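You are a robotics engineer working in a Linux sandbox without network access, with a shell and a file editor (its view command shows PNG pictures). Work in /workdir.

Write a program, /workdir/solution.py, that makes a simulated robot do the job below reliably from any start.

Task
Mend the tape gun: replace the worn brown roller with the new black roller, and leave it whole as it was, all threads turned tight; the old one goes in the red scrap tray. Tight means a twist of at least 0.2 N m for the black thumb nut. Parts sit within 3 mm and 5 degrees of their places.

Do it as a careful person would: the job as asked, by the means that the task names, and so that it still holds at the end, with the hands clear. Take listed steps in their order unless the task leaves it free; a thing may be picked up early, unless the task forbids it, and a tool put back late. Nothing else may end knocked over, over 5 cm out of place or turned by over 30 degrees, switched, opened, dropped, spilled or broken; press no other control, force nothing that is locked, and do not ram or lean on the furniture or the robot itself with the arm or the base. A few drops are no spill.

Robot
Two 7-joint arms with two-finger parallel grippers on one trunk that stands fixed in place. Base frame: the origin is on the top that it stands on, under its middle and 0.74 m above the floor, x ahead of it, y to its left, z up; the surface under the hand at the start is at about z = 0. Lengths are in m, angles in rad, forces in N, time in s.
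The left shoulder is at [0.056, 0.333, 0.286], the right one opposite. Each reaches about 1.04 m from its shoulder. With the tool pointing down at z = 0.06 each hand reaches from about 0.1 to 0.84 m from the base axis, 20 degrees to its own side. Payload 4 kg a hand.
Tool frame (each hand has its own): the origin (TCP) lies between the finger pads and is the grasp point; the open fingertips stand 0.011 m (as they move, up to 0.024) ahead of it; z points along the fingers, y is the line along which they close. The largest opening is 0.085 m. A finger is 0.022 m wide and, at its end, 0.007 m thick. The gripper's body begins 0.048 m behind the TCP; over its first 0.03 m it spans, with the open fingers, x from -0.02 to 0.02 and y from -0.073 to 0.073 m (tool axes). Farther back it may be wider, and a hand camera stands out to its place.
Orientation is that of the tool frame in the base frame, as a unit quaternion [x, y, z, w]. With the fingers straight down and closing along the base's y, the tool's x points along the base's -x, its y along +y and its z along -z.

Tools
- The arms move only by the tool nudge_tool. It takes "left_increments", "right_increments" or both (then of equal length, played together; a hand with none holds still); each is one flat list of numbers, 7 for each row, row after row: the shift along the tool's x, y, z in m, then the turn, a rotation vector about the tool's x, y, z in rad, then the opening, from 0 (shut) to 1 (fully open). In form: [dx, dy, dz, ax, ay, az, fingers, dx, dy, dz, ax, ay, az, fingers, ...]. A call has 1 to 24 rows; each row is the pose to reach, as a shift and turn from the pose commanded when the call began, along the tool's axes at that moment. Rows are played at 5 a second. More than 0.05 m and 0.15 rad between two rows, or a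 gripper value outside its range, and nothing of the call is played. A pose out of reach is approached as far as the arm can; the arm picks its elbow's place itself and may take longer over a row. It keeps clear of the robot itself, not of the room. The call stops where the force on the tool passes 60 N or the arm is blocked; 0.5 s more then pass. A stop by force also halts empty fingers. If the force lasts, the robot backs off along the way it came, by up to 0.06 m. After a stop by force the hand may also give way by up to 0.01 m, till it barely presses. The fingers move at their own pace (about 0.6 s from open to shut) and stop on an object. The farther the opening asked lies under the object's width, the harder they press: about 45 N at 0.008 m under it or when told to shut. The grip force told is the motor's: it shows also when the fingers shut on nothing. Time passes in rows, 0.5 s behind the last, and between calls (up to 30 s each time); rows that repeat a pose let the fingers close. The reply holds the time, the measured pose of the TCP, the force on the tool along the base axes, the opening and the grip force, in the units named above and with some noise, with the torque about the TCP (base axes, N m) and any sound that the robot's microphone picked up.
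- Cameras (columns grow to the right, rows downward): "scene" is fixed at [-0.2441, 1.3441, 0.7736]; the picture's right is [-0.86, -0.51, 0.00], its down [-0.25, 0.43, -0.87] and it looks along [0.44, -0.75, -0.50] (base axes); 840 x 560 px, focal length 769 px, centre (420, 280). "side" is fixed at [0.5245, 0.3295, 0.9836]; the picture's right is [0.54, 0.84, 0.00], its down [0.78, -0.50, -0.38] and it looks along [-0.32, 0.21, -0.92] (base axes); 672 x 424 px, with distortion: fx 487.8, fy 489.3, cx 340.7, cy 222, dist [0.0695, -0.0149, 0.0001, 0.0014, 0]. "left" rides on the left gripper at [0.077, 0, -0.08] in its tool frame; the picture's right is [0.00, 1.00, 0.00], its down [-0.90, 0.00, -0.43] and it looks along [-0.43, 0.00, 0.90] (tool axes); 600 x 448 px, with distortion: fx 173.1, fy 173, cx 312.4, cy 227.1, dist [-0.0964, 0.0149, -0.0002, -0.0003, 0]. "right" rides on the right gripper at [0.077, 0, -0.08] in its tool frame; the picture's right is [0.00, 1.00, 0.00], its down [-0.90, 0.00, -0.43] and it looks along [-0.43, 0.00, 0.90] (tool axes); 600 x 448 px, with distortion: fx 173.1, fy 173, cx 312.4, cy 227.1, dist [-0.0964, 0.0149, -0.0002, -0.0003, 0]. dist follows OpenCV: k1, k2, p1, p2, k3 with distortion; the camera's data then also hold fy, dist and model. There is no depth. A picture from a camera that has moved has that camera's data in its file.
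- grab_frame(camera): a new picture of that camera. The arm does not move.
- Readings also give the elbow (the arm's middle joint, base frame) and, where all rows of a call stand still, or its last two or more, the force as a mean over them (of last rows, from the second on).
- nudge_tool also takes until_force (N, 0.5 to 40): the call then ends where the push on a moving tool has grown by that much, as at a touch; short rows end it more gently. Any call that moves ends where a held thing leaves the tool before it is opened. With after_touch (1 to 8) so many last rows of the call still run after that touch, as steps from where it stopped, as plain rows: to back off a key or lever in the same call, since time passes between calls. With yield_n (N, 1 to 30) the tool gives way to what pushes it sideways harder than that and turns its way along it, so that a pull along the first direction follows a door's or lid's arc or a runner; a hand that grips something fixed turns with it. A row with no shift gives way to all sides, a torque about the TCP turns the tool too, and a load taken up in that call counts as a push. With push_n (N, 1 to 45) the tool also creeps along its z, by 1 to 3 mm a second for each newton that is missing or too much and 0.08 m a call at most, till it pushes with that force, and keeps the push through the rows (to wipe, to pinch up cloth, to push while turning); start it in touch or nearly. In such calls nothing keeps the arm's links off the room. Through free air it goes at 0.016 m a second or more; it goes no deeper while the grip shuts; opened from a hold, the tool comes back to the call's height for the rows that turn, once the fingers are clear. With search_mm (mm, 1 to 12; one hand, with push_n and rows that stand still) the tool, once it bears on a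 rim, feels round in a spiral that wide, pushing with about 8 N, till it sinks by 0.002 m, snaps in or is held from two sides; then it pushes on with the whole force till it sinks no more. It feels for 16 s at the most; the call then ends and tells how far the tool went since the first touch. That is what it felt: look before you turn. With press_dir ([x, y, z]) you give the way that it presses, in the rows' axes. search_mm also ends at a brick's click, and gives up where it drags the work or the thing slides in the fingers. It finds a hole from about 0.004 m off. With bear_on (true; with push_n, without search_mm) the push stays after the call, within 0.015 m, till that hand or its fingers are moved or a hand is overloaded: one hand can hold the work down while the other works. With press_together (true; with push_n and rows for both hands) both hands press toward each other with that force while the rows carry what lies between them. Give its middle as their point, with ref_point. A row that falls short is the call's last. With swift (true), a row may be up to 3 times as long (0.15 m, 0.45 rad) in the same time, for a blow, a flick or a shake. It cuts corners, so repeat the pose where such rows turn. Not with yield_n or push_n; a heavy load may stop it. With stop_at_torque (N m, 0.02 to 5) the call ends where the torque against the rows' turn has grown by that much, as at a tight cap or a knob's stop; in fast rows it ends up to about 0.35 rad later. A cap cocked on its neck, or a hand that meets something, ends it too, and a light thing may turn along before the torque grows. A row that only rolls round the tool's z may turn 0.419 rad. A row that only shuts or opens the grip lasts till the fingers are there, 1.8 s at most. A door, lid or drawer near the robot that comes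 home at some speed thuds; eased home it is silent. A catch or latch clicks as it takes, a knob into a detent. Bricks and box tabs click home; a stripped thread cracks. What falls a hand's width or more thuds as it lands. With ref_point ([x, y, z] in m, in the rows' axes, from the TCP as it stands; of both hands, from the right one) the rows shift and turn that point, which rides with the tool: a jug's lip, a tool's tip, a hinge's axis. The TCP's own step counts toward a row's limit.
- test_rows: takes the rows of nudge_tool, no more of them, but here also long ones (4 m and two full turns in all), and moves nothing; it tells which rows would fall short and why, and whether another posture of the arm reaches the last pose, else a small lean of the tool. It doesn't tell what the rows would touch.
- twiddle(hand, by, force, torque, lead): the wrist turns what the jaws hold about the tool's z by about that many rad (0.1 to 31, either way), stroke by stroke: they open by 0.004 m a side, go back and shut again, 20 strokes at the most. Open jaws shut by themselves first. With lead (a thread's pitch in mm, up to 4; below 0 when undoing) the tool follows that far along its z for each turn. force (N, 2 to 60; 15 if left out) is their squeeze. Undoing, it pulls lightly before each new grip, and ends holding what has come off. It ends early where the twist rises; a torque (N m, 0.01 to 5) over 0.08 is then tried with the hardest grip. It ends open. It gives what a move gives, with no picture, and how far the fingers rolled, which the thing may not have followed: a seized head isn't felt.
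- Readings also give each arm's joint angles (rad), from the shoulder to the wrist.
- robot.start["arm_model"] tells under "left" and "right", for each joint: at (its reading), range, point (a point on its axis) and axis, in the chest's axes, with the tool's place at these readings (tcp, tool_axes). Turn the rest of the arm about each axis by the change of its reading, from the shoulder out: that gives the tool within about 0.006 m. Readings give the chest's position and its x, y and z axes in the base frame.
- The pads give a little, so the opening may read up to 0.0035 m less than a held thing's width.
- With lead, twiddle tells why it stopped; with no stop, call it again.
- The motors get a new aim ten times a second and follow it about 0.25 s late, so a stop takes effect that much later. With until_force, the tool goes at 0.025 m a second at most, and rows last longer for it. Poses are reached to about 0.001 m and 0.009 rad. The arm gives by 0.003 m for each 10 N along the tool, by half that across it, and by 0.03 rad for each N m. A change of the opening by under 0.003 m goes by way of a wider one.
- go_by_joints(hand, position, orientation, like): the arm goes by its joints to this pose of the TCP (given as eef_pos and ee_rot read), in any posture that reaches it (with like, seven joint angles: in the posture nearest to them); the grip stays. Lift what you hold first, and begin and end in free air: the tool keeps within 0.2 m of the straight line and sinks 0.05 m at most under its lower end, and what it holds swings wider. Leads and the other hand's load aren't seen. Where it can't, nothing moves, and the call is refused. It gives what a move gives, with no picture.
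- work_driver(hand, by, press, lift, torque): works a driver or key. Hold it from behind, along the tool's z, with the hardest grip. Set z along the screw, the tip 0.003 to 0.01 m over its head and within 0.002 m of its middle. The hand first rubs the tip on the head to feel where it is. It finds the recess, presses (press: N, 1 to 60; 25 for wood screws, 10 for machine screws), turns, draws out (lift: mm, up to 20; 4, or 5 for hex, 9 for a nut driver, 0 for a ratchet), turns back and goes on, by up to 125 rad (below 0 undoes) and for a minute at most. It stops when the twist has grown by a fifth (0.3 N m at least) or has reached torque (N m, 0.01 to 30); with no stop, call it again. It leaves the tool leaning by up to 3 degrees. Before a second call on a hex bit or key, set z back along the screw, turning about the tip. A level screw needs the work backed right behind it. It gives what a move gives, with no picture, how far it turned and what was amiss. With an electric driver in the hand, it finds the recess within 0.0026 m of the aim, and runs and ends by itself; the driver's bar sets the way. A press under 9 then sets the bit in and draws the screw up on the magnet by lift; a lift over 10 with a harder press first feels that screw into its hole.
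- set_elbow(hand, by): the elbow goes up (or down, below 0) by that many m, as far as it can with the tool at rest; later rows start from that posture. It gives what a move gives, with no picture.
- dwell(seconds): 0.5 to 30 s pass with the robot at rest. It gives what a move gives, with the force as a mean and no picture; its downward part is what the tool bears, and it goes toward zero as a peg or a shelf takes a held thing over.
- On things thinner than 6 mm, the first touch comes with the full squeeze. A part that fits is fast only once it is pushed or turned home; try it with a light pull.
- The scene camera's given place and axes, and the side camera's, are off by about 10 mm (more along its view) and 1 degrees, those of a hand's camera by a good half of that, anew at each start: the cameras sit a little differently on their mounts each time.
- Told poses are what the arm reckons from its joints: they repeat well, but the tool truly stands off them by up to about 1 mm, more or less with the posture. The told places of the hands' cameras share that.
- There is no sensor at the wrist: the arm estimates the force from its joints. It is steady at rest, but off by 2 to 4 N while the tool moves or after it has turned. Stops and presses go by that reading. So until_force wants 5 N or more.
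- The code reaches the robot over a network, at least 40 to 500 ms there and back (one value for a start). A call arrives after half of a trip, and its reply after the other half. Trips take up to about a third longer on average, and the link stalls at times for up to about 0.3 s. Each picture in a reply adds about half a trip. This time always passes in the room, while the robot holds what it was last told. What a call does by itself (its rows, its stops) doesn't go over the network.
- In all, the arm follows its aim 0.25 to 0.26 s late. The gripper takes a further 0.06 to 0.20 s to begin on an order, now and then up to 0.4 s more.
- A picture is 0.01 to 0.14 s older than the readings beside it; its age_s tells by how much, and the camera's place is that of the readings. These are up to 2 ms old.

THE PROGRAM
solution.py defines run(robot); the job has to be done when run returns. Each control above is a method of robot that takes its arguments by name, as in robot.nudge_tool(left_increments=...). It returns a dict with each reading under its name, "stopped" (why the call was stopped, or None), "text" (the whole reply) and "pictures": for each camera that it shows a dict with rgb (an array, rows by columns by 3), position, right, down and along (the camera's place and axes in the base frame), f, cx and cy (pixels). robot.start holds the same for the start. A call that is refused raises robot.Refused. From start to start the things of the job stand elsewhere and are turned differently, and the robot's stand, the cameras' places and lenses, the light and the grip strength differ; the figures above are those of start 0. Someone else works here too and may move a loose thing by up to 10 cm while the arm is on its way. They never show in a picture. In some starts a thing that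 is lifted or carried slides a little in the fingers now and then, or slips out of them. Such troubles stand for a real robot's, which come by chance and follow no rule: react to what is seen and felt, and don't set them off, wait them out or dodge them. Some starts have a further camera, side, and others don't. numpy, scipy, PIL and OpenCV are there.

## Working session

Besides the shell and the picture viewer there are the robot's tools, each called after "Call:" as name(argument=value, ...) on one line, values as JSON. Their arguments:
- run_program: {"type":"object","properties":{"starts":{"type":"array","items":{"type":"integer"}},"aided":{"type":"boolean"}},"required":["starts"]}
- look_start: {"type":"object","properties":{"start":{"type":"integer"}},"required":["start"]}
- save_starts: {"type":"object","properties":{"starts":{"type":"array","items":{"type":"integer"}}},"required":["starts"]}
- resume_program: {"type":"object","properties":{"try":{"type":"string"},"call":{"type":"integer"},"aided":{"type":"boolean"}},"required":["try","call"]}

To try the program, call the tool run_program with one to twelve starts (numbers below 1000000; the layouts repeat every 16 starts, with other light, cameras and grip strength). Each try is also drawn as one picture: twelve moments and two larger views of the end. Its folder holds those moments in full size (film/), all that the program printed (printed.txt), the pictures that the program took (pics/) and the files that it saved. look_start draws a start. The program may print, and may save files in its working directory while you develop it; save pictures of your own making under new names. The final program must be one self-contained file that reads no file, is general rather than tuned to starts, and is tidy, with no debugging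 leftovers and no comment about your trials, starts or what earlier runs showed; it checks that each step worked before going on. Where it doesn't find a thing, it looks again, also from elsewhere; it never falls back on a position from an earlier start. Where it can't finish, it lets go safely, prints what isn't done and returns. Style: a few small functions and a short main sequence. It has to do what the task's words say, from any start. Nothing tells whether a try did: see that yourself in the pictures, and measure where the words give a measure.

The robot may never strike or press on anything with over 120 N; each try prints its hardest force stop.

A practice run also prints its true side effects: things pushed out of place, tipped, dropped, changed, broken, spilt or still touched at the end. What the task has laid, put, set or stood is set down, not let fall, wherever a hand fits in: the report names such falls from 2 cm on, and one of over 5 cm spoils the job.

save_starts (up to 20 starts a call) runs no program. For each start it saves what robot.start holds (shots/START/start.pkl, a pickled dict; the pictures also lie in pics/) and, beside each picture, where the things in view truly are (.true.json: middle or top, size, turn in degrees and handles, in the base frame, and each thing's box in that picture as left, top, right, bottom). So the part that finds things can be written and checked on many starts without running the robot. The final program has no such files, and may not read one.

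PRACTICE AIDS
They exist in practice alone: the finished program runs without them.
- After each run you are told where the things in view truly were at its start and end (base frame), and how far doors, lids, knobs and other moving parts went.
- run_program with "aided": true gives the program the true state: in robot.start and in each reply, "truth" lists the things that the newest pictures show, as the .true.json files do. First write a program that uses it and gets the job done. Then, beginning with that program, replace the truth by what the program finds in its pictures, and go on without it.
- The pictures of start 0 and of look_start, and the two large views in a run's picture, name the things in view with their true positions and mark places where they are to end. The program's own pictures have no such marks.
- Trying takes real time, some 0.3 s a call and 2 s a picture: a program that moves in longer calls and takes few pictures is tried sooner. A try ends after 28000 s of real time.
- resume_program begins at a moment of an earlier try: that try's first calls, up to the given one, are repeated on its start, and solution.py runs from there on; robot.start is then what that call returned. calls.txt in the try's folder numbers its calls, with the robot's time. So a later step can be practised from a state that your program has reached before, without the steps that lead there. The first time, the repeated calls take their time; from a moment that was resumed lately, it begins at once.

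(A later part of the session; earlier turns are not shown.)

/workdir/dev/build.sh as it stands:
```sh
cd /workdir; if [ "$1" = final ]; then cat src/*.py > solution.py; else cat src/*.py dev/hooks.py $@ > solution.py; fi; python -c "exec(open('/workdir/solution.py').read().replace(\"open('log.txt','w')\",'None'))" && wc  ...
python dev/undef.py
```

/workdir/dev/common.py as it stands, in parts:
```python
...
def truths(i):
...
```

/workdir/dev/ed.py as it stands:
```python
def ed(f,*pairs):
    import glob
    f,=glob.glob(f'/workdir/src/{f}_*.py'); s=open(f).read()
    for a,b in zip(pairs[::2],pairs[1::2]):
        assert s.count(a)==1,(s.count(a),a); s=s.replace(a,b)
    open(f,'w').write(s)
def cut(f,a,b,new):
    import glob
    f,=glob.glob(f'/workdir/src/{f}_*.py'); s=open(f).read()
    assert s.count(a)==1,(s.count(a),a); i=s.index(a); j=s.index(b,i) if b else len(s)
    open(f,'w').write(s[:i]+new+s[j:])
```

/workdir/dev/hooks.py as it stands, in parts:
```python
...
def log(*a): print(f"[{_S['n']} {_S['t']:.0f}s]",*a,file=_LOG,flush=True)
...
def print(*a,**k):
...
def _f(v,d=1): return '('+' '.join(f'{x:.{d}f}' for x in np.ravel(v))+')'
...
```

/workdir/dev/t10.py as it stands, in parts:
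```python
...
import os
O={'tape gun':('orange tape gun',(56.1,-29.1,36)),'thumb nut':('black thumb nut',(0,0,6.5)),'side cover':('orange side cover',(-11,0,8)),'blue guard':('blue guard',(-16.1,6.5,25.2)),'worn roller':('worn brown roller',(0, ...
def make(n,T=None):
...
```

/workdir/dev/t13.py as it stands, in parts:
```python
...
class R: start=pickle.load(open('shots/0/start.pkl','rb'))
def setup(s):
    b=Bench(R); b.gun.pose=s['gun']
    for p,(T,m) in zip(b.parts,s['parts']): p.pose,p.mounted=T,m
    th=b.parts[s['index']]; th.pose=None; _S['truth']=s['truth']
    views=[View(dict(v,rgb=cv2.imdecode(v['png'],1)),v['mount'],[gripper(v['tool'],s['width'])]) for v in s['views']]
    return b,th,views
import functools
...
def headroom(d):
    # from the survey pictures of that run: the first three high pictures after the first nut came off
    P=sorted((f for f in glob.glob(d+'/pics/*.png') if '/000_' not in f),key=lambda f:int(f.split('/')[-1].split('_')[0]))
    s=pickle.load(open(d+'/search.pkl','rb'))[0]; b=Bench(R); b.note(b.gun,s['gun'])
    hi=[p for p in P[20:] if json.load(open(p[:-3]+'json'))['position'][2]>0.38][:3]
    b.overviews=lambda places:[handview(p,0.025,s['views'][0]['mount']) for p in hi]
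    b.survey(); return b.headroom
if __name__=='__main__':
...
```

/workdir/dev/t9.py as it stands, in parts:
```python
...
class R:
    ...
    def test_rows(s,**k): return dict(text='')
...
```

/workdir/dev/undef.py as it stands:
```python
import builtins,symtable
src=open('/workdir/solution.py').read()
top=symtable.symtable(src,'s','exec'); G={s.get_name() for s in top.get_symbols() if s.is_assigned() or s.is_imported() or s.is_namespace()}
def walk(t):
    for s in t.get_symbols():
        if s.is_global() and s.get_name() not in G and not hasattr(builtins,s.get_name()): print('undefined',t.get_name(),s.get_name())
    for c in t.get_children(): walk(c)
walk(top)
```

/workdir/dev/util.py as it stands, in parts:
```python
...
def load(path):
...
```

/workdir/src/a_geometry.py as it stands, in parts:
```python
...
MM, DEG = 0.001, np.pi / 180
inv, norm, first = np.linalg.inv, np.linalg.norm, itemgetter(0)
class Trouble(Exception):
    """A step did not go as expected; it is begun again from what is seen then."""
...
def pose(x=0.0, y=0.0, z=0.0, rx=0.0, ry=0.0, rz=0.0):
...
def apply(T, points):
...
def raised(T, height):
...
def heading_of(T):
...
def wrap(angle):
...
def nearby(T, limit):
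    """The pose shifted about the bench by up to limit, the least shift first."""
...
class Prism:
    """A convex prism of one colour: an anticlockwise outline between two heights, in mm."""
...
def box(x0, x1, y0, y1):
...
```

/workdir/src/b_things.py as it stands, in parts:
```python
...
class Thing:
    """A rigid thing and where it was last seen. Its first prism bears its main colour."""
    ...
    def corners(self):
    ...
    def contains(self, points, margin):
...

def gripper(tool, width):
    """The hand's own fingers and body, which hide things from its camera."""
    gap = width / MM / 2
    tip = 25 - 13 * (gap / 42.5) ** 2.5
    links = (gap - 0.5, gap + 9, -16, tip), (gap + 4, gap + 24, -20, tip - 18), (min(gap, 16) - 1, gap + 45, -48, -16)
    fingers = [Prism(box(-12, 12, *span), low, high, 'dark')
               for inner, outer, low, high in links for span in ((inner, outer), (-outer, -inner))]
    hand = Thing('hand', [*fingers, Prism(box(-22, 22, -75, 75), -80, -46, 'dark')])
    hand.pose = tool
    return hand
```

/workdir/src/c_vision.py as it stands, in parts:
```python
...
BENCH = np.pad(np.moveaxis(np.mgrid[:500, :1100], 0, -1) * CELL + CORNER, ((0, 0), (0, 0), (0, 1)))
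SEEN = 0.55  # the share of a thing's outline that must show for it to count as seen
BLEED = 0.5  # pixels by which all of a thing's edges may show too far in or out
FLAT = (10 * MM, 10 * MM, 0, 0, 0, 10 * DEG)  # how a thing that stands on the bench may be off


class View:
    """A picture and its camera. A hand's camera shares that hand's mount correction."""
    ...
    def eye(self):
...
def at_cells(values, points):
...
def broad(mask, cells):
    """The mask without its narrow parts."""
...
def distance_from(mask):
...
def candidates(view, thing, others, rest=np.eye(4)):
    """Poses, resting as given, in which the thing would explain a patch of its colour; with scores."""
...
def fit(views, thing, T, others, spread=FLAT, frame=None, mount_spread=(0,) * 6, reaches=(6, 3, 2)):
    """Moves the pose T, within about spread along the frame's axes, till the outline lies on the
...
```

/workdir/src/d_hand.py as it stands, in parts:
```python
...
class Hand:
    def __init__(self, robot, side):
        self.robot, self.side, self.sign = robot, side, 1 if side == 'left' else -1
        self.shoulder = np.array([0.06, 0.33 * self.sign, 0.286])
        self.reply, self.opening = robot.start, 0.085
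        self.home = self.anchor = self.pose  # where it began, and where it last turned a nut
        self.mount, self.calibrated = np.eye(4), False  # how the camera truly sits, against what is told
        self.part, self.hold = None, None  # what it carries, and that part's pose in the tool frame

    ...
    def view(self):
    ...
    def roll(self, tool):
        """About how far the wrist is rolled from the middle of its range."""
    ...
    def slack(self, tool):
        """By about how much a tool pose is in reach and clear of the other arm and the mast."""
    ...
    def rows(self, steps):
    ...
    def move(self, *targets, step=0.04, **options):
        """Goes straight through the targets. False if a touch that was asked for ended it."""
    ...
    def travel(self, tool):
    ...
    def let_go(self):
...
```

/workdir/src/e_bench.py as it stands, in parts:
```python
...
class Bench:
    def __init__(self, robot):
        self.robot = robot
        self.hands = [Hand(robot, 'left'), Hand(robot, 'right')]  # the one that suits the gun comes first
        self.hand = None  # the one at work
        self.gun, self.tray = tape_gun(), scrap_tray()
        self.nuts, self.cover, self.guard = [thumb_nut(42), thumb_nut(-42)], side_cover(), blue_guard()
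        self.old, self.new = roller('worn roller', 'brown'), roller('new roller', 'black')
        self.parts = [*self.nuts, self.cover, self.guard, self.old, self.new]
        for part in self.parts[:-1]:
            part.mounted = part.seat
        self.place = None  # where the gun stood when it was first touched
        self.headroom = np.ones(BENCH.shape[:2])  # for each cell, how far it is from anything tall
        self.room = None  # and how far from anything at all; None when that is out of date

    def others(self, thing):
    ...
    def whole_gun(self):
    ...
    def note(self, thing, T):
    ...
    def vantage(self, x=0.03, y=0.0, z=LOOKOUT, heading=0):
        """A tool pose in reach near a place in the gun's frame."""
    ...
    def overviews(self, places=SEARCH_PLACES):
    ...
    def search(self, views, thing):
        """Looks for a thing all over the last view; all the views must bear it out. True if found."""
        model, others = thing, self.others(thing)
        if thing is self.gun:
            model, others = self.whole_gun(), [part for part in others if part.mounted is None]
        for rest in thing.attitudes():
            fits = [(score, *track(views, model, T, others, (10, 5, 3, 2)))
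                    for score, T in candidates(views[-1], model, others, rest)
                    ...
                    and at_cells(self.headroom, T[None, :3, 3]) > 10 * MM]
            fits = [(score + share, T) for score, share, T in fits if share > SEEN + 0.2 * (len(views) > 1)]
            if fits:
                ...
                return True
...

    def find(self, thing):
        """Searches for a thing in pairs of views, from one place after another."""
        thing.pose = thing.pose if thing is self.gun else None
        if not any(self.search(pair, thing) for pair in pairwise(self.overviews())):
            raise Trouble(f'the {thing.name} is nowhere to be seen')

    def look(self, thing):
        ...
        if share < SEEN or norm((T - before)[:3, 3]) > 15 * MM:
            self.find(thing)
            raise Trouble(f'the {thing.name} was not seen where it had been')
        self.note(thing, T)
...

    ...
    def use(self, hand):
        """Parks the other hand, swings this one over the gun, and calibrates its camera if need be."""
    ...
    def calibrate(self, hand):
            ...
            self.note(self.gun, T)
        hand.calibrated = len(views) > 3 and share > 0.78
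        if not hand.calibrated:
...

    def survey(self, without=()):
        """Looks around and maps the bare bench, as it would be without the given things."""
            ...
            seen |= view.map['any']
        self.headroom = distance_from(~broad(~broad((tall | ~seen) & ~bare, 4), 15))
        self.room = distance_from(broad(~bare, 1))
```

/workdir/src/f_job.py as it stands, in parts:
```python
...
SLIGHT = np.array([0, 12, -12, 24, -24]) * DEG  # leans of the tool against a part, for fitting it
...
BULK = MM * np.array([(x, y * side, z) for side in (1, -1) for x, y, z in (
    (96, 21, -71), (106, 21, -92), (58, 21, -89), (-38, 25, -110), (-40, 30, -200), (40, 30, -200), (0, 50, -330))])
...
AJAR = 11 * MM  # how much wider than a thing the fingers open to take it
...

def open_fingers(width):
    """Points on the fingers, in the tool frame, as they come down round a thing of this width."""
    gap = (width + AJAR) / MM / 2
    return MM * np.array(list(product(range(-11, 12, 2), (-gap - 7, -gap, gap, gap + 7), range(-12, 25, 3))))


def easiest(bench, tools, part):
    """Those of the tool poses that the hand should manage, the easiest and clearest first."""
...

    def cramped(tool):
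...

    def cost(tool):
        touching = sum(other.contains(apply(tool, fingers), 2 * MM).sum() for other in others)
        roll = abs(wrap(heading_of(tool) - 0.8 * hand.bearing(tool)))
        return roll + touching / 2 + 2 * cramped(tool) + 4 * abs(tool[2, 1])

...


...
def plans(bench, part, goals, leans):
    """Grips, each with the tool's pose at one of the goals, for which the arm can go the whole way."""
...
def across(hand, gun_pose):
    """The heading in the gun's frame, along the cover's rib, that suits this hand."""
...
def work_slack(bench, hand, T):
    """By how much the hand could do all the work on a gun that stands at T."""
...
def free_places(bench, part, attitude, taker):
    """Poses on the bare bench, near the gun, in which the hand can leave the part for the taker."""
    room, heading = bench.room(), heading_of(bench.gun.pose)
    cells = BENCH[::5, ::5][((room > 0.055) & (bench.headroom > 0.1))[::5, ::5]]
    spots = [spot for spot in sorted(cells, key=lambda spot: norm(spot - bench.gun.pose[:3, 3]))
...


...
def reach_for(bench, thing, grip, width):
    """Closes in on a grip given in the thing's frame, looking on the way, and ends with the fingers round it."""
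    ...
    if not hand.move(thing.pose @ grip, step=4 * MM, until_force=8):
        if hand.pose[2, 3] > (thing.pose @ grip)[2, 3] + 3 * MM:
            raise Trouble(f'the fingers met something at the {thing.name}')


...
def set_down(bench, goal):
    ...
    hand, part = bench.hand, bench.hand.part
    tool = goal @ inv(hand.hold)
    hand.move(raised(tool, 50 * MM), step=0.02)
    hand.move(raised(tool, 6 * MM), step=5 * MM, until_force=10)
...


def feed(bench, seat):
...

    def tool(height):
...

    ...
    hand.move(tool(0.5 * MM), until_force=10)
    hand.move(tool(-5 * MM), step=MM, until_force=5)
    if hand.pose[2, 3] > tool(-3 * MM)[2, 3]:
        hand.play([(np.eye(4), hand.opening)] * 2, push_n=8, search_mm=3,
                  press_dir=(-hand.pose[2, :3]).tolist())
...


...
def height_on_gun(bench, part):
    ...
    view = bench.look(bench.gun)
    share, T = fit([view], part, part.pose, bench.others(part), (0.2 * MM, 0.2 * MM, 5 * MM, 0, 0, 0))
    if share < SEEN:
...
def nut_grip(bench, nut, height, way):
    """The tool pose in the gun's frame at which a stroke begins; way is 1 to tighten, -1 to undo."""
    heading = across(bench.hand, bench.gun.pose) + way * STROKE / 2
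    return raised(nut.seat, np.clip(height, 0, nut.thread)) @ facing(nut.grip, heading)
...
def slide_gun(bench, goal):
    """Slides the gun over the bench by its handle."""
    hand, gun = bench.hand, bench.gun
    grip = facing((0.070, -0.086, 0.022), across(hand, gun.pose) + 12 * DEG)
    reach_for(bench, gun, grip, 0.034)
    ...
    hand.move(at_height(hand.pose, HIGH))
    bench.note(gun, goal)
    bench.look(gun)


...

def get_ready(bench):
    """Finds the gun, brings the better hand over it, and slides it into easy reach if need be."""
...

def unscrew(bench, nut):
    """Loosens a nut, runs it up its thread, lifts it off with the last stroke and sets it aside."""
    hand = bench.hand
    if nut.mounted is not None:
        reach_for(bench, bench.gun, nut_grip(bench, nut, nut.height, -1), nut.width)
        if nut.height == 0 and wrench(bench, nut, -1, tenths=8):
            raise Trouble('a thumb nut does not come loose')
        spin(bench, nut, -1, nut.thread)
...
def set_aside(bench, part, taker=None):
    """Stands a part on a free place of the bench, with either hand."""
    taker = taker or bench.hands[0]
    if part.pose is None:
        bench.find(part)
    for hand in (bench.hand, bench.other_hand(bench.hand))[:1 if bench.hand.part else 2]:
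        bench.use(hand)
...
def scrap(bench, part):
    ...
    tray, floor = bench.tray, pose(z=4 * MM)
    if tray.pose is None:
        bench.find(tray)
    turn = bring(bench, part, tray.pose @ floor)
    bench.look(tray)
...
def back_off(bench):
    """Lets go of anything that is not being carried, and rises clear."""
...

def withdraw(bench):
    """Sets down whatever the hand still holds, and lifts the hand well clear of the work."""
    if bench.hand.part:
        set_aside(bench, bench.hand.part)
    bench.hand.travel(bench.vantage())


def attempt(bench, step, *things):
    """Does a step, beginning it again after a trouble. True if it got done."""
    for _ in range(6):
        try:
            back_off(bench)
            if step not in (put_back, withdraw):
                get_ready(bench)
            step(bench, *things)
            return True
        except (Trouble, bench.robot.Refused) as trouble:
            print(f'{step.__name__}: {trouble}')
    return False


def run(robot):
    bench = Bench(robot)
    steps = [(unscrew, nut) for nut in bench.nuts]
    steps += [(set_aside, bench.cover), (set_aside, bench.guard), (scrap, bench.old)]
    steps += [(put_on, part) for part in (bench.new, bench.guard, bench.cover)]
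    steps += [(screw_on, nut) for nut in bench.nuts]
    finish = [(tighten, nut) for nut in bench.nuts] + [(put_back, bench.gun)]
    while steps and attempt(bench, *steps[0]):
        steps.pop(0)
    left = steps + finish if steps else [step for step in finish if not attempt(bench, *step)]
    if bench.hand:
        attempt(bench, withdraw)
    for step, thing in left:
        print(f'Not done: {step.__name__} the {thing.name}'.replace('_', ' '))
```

View /workdir/v/a.png

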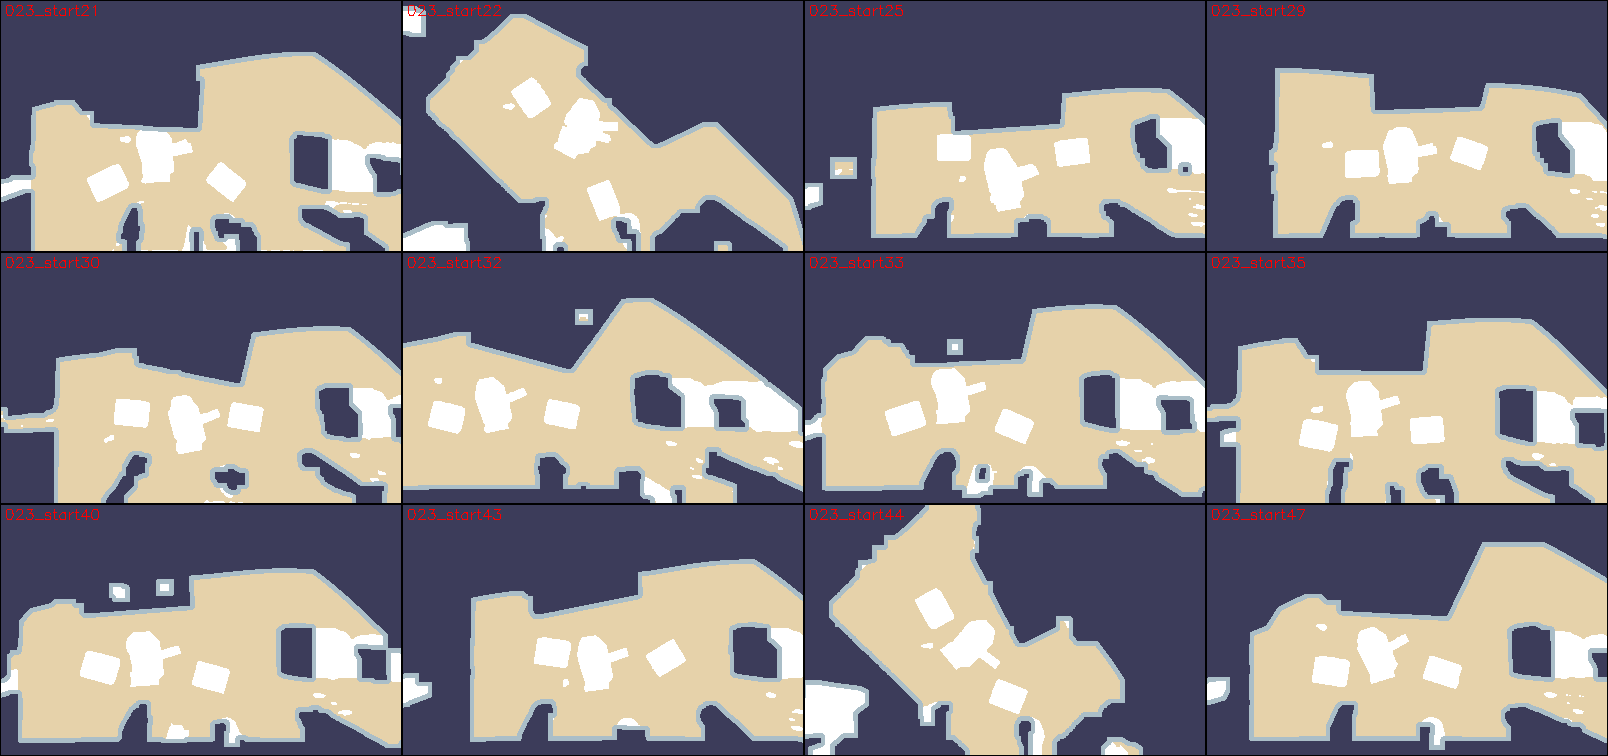

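```bash
cd /workdir && python - <<'E'
exec(open('dev/ed.py').read())
ed('e',"""        self.headroom = distance_from(~broad(~broad((tall | ~seen) & ~bare, 4), 15))
""","""        areas, _ = ndimage.label(broad(~broad((tall | ~seen) & ~bare, 4), 15))
        self.headroom = distance_from(areas != np.bincount(areas[areas > 0]).argmax())
""",
"""        if not any(self.search(pair, thing) for pair in pairwise(self.overviews())):
""","""        if not any(self.on_its_pins(pair, thing) or self.search(pair, thing)
                   for pair in pairwise(self.overviews())):
""",
"    def find(self",'''    def on_its_pins(self, views, part):
        """Looks whether a lost part has dropped onto its own pins. True if so."""
        if part not in self.parts or part is self.new and self.old.mounted is not None:
            return False
        seat = raised(part.seat, part.thread)
        if fit(views, part, self.gun.pose @ seat, self.others(part), ON_PINS, reaches=(3, 2))[0] > SURE:
            part.mounted, part.pose = seat, self.gun.pose @ seat
        return part.mounted is not None

    def find(self''',
"if share > SEEN + 0.2 * (len(views) > 1)]","if share > (SURE if views[1:] else SEEN)]",
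"share > 0.78","share > SURE")
ed('c',"SEEN = 0.55  # the share of a thing's outline that must show for it to count as seen\n",
"SEEN, SURE = 0.55, 0.77  # the share of its outline that a thing must show where expected, and elsewhere\n",
"10 * DEG)  # how a thing that stands on the bench may be off\n","10 * DEG)  # how a thing that stands on the bench may be off\nON_PINS = (0.2 * MM, 0.2 * MM, 5 * MM, 0, 0, 0)  # and one that is on its pins\n")
ed('d',"        self.part, self.hold = None","        self.across = None  # its heading in the gun's frame for the work on the nuts\n        self.part, self.hold = None")
ed('e',"        self.room = None  #","        self.blocked = []  # tool poses at which the fingers have met something in this step\n        self.room = None  #")
s=open('src/e_bench.py').read().split('\n'); i=[k for k,l in enumerate(s) if 'self.blocked = []' in l][0]; s[i],s[i+1]=s[i+1],s[i]; open('src/e_bench.py','w').write('\n'.join(s))
cut('f',"def open_fingers","def easiest",'''def open_fingers(width):
    """Points on the edges of the hand, in the tool frame, as it comes down round a thing of this width."""
    return np.concatenate([np.linspace(*prism.corners[edge[:2]], 9)
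                           for prism in gripper(np.eye(4), width + AJAR).shape for edge in prism.edges])


''')
ed('f',"""other.contains(apply(tool, fingers), 2 * MM).sum() for other in others)
""","""other.contains(apply(tool, fingers), MM).sum() for other in others)
        tried = sum(norm(tool - T) < 0.6 for T in bench.blocked)
""","roll + touching / 2 + 2 * cramped(tool)","roll + touching + 4 * tried + 2 * cramped(tool)",
"""[2, 3] + 3 * MM:
            raise Trouble(f'the fingers met""","""[2, 3] + 3 * MM:
            bench.blocked.append(thing.pose @ grip)
            raise Trouble(f'the fingers met""",
"""    room, heading = bench.room(), heading_of(bench.gun.pose)
""","""    if bench.room is None:
        bench.survey()
    room, heading = bench.room, heading_of(bench.gun.pose)
""",
"""    tool = goal @ inv(hand.hold)
    hand.move(raised(tool, 50""","""    tool, bench.room = goal @ inv(hand.hold), None
    hand.move(raised(tool, 50""",
"""    hand.move(tool(-5 * MM), step=MM, until_force=5)
    if hand.pose[2, 3] > tool(-3 * MM)[2, 3]:
""","""    if not hand.move(tool(-5 * MM), step=MM, until_force=5) or hand.pose[2, 3] > tool(-4 * MM)[2, 3]:
""",
"(0.2 * MM, 0.2 * MM, 5 * MM, 0, 0, 0))","ON_PINS)",
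"    heading = across(bench.hand, bench.gun.pose) + way","    heading = bench.hand.across + way",
"across(hand, gun.pose) + 12 * DEG)","hand.across + 12 * DEG)",
"""    bench.note(gun, goal)
""","""    bench.note(gun, goal)
    bench.room = None
""")
cut('f',"def get_ready","def unscrew",'''def find_gun(bench):
    """Finds the gun, brings the better hand over it and maps the bench."""
    robot = bench.robot
    views = [View(robot.grab_frame(camera=camera)['pictures'][camera])
             for camera in robot.start['pictures'] if camera in ('scene', 'side')]
    views += [hand.view() for hand in bench.hands]
    found = [c for view in views for c in candidates(view, bench.whole_gun(), [])]
    if not found:
        raise Trouble('the tape gun is nowhere to be seen')
    _, T = max(found, key=first)
    bench.note(bench.gun, T)
    bench.hands.sort(key=lambda hand: (-min(work_slack(bench, hand, T), 0.01), norm(hand.shoulder - T[:3, 3])))
    bench.use(bench.hands[0])
    bench.survey()
    bench.place = bench.gun.pose


def slide_into_reach(bench):
    """Slides the gun by the least that gives the hand room to work on it."""
    gun = bench.gun
    bench.survey(without=[gun] + [part for part in bench.parts if part.mounted is not None])
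    room, bench.room = bench.room, None
    outline = bench.whole_gun().corners()
    outline = np.r_[outline, *np.linspace(outline[:8], np.roll(outline[:8], 1, 0), 8)]
    for T in nearby(pose(*gun.pose[:2, 3], rz=heading_of(bench.place)), 0.15):
        way = np.concatenate(np.linspace(apply(gun.pose, outline), apply(T, outline), 6))
        if at_cells(room, way).min() > 5 * MM and work_slack(bench, bench.hand, T) > 8 * MM:
            return slide_gun(bench, T)


def get_ready(bench):
    """Sees to it that the place of each thing is known and that the gun is in easy reach."""
    if bench.place is None:
        find_gun(bench)
    for thing in (*bench.parts, bench.tray):
        if thing.pose is None:
            bench.find(thing)
    if bench.hand.part is None:
        bench.use(bench.hands[0])
    bench.hand.across = across(bench.hand, bench.gun.pose)
    if bench.hand.part is None and work_slack(bench, bench.hand, bench.gun.pose) < -2 * MM:
        slide_into_reach(bench)


''')
ed('f',"""    if nut.mounted is not None:
        reach_for(""","""    if nut.mounted is not None:
        if bench.room is None:
            bench.survey()
        reach_for(""",
"""    taker = taker or bench.hands[0]
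    if part.pose is None:
        bench.find(part)
""","""    taker = taker or bench.hands[0]
""",
"""    if part.pose is None:
        bench.find(part)
    there =""","    there =",
"""    if tray.pose is None:
        bench.find(tray)
""","")
cut('f',"def withdraw",None,'''def withdraw(bench):
    """Lowers whatever the hand still holds till it rests, and lifts the hand well clear of the work."""
    hand = bench.hand
    if hand.part:
        hand.move(raised(hand.pose, -hand.pose[2, 3]), step=3 * MM, until_force=6)
        hand.let_go()
    hand.travel(bench.vantage())


def attempt(bench, step, *things):
    """Does a step, beginning it again after a trouble. True if it got done."""
    bench.blocked = []
    for _ in range(6):
        try:
            back_off(bench)
            if step not in (put_back, withdraw):
                get_ready(bench)
            step(bench, *things)
            return True
        except (Trouble, bench.robot.Refused) as trouble:
            print(f'{step.__name__}: {trouble}')
    return False


def run(robot):
    bench = Bench(robot)
    steps = [(unscrew, nut) for nut in bench.nuts]
    steps += [(set_aside, bench.cover), (set_aside, bench.guard), (scrap, bench.old)]
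    steps += [(put_on, part) for part in (bench.new, bench.guard, bench.cover)]
    steps += [(screw_on, nut) for nut in bench.nuts]
    finish = [(tighten, nut) for nut in bench.nuts] + [(put_back, bench.gun)]
    while steps and attempt(bench, *steps[0]):
        steps.pop(0)
    left = steps + finish if steps else [step for step in finish if not attempt(bench, *step)]
    if bench.hand and bench.hand.part:
        attempt(bench, set_aside, bench.hand.part)
    if bench.hand:
        attempt(bench, withdraw)
    for step, thing in left:
        print(f'Not done: {step.__name__} the {thing.name}'.replace('_', ' '))
''')
E
grep -n "room" src/f_job.py; cat dev/t9.py; sh dev/build.sh
```

```text
13:STROKE = 90 * DEG  # the cover's rib leaves the fingers little more room than this round a nut
30:        return (bulk[:, 2].min() < 0.024 or at_cells(bench.headroom, bulk).min() < 5 * MM
82:    if bench.room is None:
84:    room, heading = bench.room, heading_of(bench.gun.pose)
85:    cells = BENCH[::5, ::5][((room > 0.055) & (bench.headroom > 0.1))[::5, ::5]]
92:        left = [spot for spot in spots if at_cells(room, corners + spot).min() > 18 * MM]
161:    tool, bench.room = goal @ inv(hand.hold), None
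278:    bench.room = None
302:    """Slides the gun by the least that gives the hand room to work on it."""
305:    room, bench.room = bench.room, None
310:        if at_cells(room, way).min() > 5 * MM and work_slack(bench, bench.hand, T) > 8 * MM:
332:        if bench.room is None:
exec(open('dev/common.py').read())
# offline smoke test of the planning code with a fake robot
class R:
    class Refused(Exception): pass
    def __init__(s,i): s.start=pickle.load(open(f'shots/{i}/start.pkl','rb'))
    def test_rows(s,**k): return dict(text='')
b=Bench(R(9)); b.hand=b.hands[1]; b.hands.reverse()
F=pickle.load(open('runs/021_start25/fits.pkl','rb')); G=[f for f in F if f['name']=='tape gun'][-1]
b.note(b.gun,G['T']); b.hand.mount[:]=G['mount']
for p,n in ((b.nuts[0],0),(b.nuts[1],1),(b.cover,0)):
    fs=[f for f in F if f['name']==p.name and f['T'][2,3]<0.01]; p.mounted=None; p.pose=fs[n]['T']
pics=sorted(glob.glob('runs/021_start25/pics/*right.png')); v=handview(pics[-1],0.02,G['mount'])
b.overviews=lambda places=None:[v]
t=time.time(); P=list(free_places(b,b.guard,np.eye(4),b.hand)); print(len(P),time.time()-t,[np.round(T[:2,3],2).tolist()+[round(heading_of(T)/DEG)] for T in P[:6]])
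t=time.time(); g=next(plans(b,b.guard,P,[*SLIGHT,*STEEP]),None); print(g is not None,time.time()-t)
for part in (b.guard,b.old,b.nuts[0]):
  for A in part.attitudes()[1:]:
    for h in range(0,360,90):
        part.mounted=None; part.pose=pose(0.42,-0.1,rz=h*DEG)@A
        t=time.time(); P=list(free_places(b,part,np.eye(4),b.hand)); g=next(plans(b,part,P,[*SLIGHT,*STEEP]),None)
        L=[T for T in free_places(b,part,part.resting(part.pose),b.hand) if list(grips(b,part,T,STEEP))]; g2=next(plans(b,part,L,FLAT_ON),None)
        print(part.name,h,len(P),g and (round((part.pose@g[0])[2,2],2),round(g[1][2,0],2)),len(L),g2 and round((part.pose@g2[0])[2,2],2),round(time.time()-t,1))
for part in b.parts: part.mounted=part.seat if part is not b.new else None
b.note(b.gun,pose(0.25,-0.1)); 
for part in b.parts[:-1]:
    print(part.name,[(round(heading_of(g)/DEG),round(np.arcsin(g[2,0])/DEG),[int(o.contains(apply(part.pose@g,open_fingers(part.width)),3*MM).sum()) for o in b.others(part)]) for g in list(grips(b,part,part.pose,SLIGHT))[:5]])
    part.mounted=part.pose=None
1280 solution.py
```

```bash
cd /workdir && python - <<'E'
exec(open('dev/ed.py').read())
ed('e',"""            self.find(thing)
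            raise""","""            self.room = None
            self.find(thing)
            raise""")
E
sed -i 's/3\*MM).sum()) for o/MM).sum()) for o/; s/part.attitudes()\[1:\]/part.attitudes()[1:-1]/' dev/t9.py; python dev/t9.py 2>&1 | sed 's/np.float64//g'
cat > dev/t18.py <<'E'
src=open('dev/t13.py').read(); __name__='x'; exec(src)
for d in sorted(glob.glob('runs/023_start*')):
    out={}
    for i,s in enumerate(pickle.load(open(d+'/search.pkl','rb'))):
        b,th,views=setup(s)
        for p in b.parts:
            top=[q for q in b.parts if q.mounted is not None]
            if p is b.new and b.old.mounted is not None: continue
            if p.mounted is not None and p is not top[0]: continue
            sh=fit(views,p,b.gun.pose@raised(p.seat,p.thread),b.others(p),ON_PINS,reaches=(3,2))[0]
            out.setdefault((p.name[-5:],p.mounted is not None),[]).append(sh)
    print(d[-2:],' '.join(f"{k[0]}{'+' if k[1] else '-'} {min(v):.2f}..{max(v):.2f}" for k,v in out.items()))
E
python dev/t18.py
```

```text
0 0.14667630195617676 []
False 0.01881098747253418
blue guard 0 0 None 0 None 0.1
blue guard 90 0 None 0 None 0.1
blue guard 180 0 None 0 None 0.1
blue guard 270 0 None 0 None 0.1
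blue guard 0 0 None 0 None 0.1
blue guard 90 0 None 0 None 0.1
blue guard 180 0 None 0 None 0.1
blue guard 270 0 None 0 None 0.1
worn roller 0 0 None 0 None 0.2
worn roller 90 0 None 0 None 0.2
worn roller 180 0 None 0 None 0.2
worn roller 270 0 None 0 None 0.2
thumb nut 0 0 None 0 None 0.1
thumb nut 90 0 None 0 None 0.1
thumb nut 180 0 None 0 None 0.1
thumb nut 270 0 None 0 None 0.1
thumb nut [(90, 0, [0, 0, 0, 0, 0]), (45, 0, [0, 0, 1, 0, 0]), (-90, 0, [0, 0, 0, 0, 0]), (135, 12, [0, 0, 13, 0, 0]), (0, 12, [0, 0, 17, 0, 0])]
thumb nut [(90, 0, [0, 0, 0, 0]), (45, 0, [0, 1, 0, 0]), (-90, 0, [0, 0, 0, 0]), (135, 12, [0, 5, 0, 0]), (0, 12, [0, 17, 0, 0])]
side cover [(90, 0, [0, 0, 0]), (-90, 0, [0, 0, 0]), (90, 12, [0, 0, 0]), (-90, 12, [0, 0, 0]), (90, -12, [0, 0, 0])]
blue guard []
worn roller [(60, 0, [0]), (75, 0, [0]), (0, 0, [0]), (0, 12, [0]), (-15, 12, [0])]
21 b nut- 0.04..0.06 cover- 0.10..0.11 guard- 0.21..0.23 oller- 0.00..0.00
22 b nut- 0.06..0.07 cover- 0.07..0.07 guard- 0.14..0.14 oller- 0.00..0.04
25 b nut- 0.07..0.14 cover- 0.07..0.07 guard- 0.15..0.15 oller- 0.00..0.03
29 b nut- 0.05..0.12 cover- 0.05..0.07 guard- 0.09..0.12 oller- 0.00..0.02
30 b nut- 0.00..0.21 cover- 0.05..0.06 guard- 0.04..0.10 oller- 0.00..0.03
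32 b nut- 0.12..0.17 b nut+ 0.97..1.00
33 b nut- 0.00..0.29 b nut+ 0.99..0.99 cover- 0.00..0.09 guard+ 0.90..0.90 guard- 0.04..0.13 oller+ 0.91..1.00 oller- 0.00..1.00
35 b nut- 0.00..0.35 b nut+ 1.00..1.00 cover+ 1.00..1.00 cover- 0.05..0.10 guard- 0.14..0.20 oller+ 0.79..0.96
40 b nut- 0.00..0.34 b nut+ 0.98..0.98 cover+ 0.97..0.97 cover- 0.02..0.12 guard+ 0.88..0.88 guard- 0.08..0.26 oller+ 0.87..1.00
43 b nut- 0.00..0.51 b nut+ 0.96..0.96 cover+ 0.97..0.97 cover- 0.00..0.08 guard+ 0.88..0.88 guard- 0.05..0.23 oller+ 0.57..0.98 oller- 0.00..1.00
44 b nut- 0.05..0.15 b nut+ 0.98..1.00
47 b nut- 0.04..0.04 b nut+ 0.97..1.00
```

```bash
cd /workdir && python - <<'E'
exec(open('dev/ed.py').read())
cut('b',"def gripper(",None,'''def gripper(tool, width, spare=1):
    """The hand's own fingers and body, with some mm to spare."""
    gap = width / MM / 2
    tip = 25 - 13 * (gap / 42.5) ** 2.5
    links = ((gap - spare / 2, gap + 7 + 2 * spare, -16, tip), (gap + 4, gap + 24, -20, tip - 18),
             (min(gap, 16) - 1, gap + 45, -48, -16))
    fingers = [Prism(box(-11 - spare, 11 + spare, *span), low, high, 'dark')
               for inner, outer, low, high in links for span in ((inner, outer), (-outer, -inner))]
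    hand = Thing('hand', [*fingers, Prism(box(-22, 22, -75, 75), -80, -46, 'dark')])
    hand.pose = tool
    return hand
''')
ed('f',"gripper(np.eye(4), width + AJAR).shape","gripper(np.eye(4), width + AJAR, 0).shape","apply(tool, fingers), MM).sum()","apply(tool, fingers), 2 * MM).sum()")
E
cat > dev/t19.py <<'E'
src=open('dev/t13.py').read().replace('return b.headroom','return b'); __name__='x'; exec(src)
R.test_rows=lambda **k:dict(text='')
for d in sorted(glob.glob(sys.argv[1])):
    b=headroom(d); T=b.gun.pose
    b.hands.sort(key=lambda hand: (-min(work_slack(b, hand, T), 0.01), norm(hand.shoulder - T[:3, 3]))); b.hand=b.hands[0]
    n=np.sum(((b.room > 0.055) & (b.headroom > 0.1))[::5,::5]); out=[]
    for part in b.parts[:-1]:
        P=list(free_places(b,part,np.eye(4),b.hand)); g=next(plans(b,part,P,SLIGHT),None)
        out.append(g and (len(P),round(norm((P[0]-T)[:2,3])*100),round(heading_of(g[0])/DEG),round(np.arcsin(g[0][2,0])/DEG))); part.mounted=part.pose=None
    print(d[-2:],b.hand.side,n,*out)
E
python dev/t19.py 'runs/023_start*'
```

```text
21 right 2113 (4, 11, 90, 0) (4, 11, 90, 0) (32, 14, 90, 0) (32, 12, 0, 0) (4, 11, 60, 0)
22 left 1562 (4, 12, -90, 0) (4, 12, -90, 0) (32, 13, -90, 0) (32, 11, 0, 0) (4, 12, 0, 0)
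25 right 693 (4, 12, 90, 0) (4, 12, 90, 0) (32, 13, 90, 0) (32, 13, 0, 0) (4, 12, 60, 0)
29 left 1130 (4, 11, -90, 0) (4, 11, -90, 0) (32, 12, -90, 0) (32, 12, 0, 0) (4, 11, -60, 0)
30 right 1403 (4, 12, 90, 0) (4, 12, 90, 0) (32, 12, 90, 0) (32, 11, 0, 0) (4, 12, 60, 0)
32 left 1435 (4, 13, 90, 0) (4, 13, 90, 0) (32, 13, 90, 0) (32, 12, 0, 0) (4, 13, 0, 0)
33 right 1532 (4, 11, 90, 0) (4, 11, 90, 0) (32, 20, 90, 0) (32, 20, 0, 0) (4, 11, 60, 0)
35 right 1861 (4, 11, 90, 0) (4, 11, 90, 0) (32, 17, 90, 0) (32, 12, 0, 0) (4, 11, 60, 0)
40 right 1561 (4, 11, 90, 0) (4, 11, 90, 0) (32, 19, 90, 0) (32, 18, 0, 0) (4, 11, 60, 0)
43 right 1551 (4, 11, 90, 0) (4, 11, 90, 0) (32, 12, 90, 0) (32, 10, 0, 0) (4, 11, 60, 0)
44 right 1316 (4, 11, 90, 0) (4, 11, 90, 0) (32, 14, 90, 0) (32, 12, 180, 0) (4, 11, 105, 0)
47 right 1729 (4, 11, 90, 0) (4, 11, 90, 0) (32, 11, 90, 0) (32, 10, 0, 0) (4, 11, 60, 0)
```

```bash
cd /workdir && python - <<'E'
import pickle,json,glob
exec(open('dev/common.py').read())
print([(i,*[round(x,3) for x in truths(i)['orange tape gun']['centre'][:2]]) for i in range(16)])
G={i:truths(i)['orange tape gun']['centre'][:2] for i in range(16)}
open('dev/x4.py','w').write(f'''

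# topple test on some layouts
_G={G}
'''+'''_rng=np.random.default_rng(); _DROPS=set(); _carry=carry
def carry(b,p,goals,leans):
    if _S['drop'] and id(p) not in _DROPS and p not in (b.cover,b.nuts[0]) and b.hand.part is None:
        spots=list(islice(free_places(b,b.old,np.eye(4),b.hand),4))
        spot=max(spots,key=lambda T:at_cells(b.room,T[None,:3,3])[0])
        r=_carry(b,p,goals,leans); h=b.hand
        if r is None: return r
        _DROPS.add(id(p))
        for _ in range(40):
            a=_rng.uniform(0,6.3); t=(65 if p.thread else 50)*DEG
            P=pose(*spot[:2,3],0.11)@pose(rx=t*np.cos(a),ry=t*np.sin(a))@pose(*-h.pose[:3,3])@h.pose
            if h.slack(P)>0.02 and apply(P,BULK)[:,2].min()>0.09 and at_cells(b.headroom,apply(P,BULK)).min()>0.02 and 'short' not in h.robot.test_rows(**h.rows([(inv(h.pose)@T,0.04) for T in (raised(P,0.07),P)]))['text']: break
        else: return r
        back=h.pose
        h.move(raised(back,0.03),raised(P,0.07),P); log('  DROP',p.name,_f(P[:3,3]/MM)); b.room=None
        h.part=None; h.fingers(p.width+0.035); h.move(raised(P,0.07),raised(back,0.03)); p.pose=None
        raise Trouble('test drop')
    return _carry(b,p,goals,leans)
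_run3=run
def run(robot):
    g=[t for t in robot.start['truth'] if t['name']=='orange tape gun'][0]['centre']
    _S['drop']=min(_G,key=lambda i:norm(np.subtract(g[:2],_G[i]))) in (1,2,3,4,7,10)
    _run3(robot)
''')
E
sh dev/build.sh dev/x4.py
```

```text
[(0, 0.279, 0.484), (1, 0.335, 0.27), (2, 0.19, 0.078), (3, 0.283, 0.228), (4, 0.315, -0.115), (5, 0.234, 0.241), (6, 0.357, 0.168), (7, 0.234, 0.171), (8, 0.247, 0.275), (9, 0.214, 0.076), (10, 0.287, 0.47), (11, 0.269, 0.093), (12, 0.312, 0.211), (13, 0.285, 0.073), (14, 0.22, 0.135), (15, 0.311, 0.188)]
1308 solution.py
```

```bash
cd /workdir && cat > dev/t20.py <<'E'
exec(open('dev/common.py').read())
# first sighting of the gun on all the saved starts
class R: pass
out=[]
for d in sorted(glob.glob('shots/*'),key=lambda d:int(d[6:])):
    R.start=pickle.load(open(d+'/start.pkl','rb')); b=Bench(R); P=R.start['pictures']
    views=[View(P[c]) for c in P if c in('scene','side')]+[View(P[h.side],h.mount,[gripper(h.pose,0.085)]) for h in b.hands]
    found=[c for v in views for c in candidates(v,b.whole_gun(),[])]
    t=truths(int(d[6:]))['orange tape gun']
    e=lambda T:(norm(apply(T,np.array((56.1,-29.1,36))*MM)-t['centre'])/MM,wrap(heading_of(T)-t['yaw']*DEG)/DEG)
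    good=[s for s,T in found if e(T)[0]<60 and abs(e(T)[1])<25]; bad=[s for s,T in found if s not in good]
    out.append(f"{d[6:]}: {max(good,default=0):.2f}/{max(bad,default=0):.2f} {np.round(e(max(found,key=first)[1]))}")
print('; '.join(out))
E
python dev/t20.py
```

```text
0: 0.72/0.00 [ 7. -6.]; 1: 0.80/0.00 [8. 0.]; 2: 0.76/0.00 [8. 5.]; 3: 0.72/0.00 [3. 5.]; 4: 0.73/0.00 [23. -5.]; 5: 0.77/0.00 [7. 0.]; 6: 0.71/0.00 [15.  7.]; 7: 0.78/0.00 [8. 5.]; 8: 0.79/0.45 [19. -1.]; 9: 0.74/0.00 [10. -6.]; 10: 0.81/0.55 [ 7. -1.]; 11: 0.79/0.47 [9. 1.]; 12: 0.69/0.00 [8. 7.]; 13: 0.76/0.00 [27.  4.]; 14: 0.75/0.49 [23.  0.]; 15: 0.75/0.00 [ 6. -4.]
```

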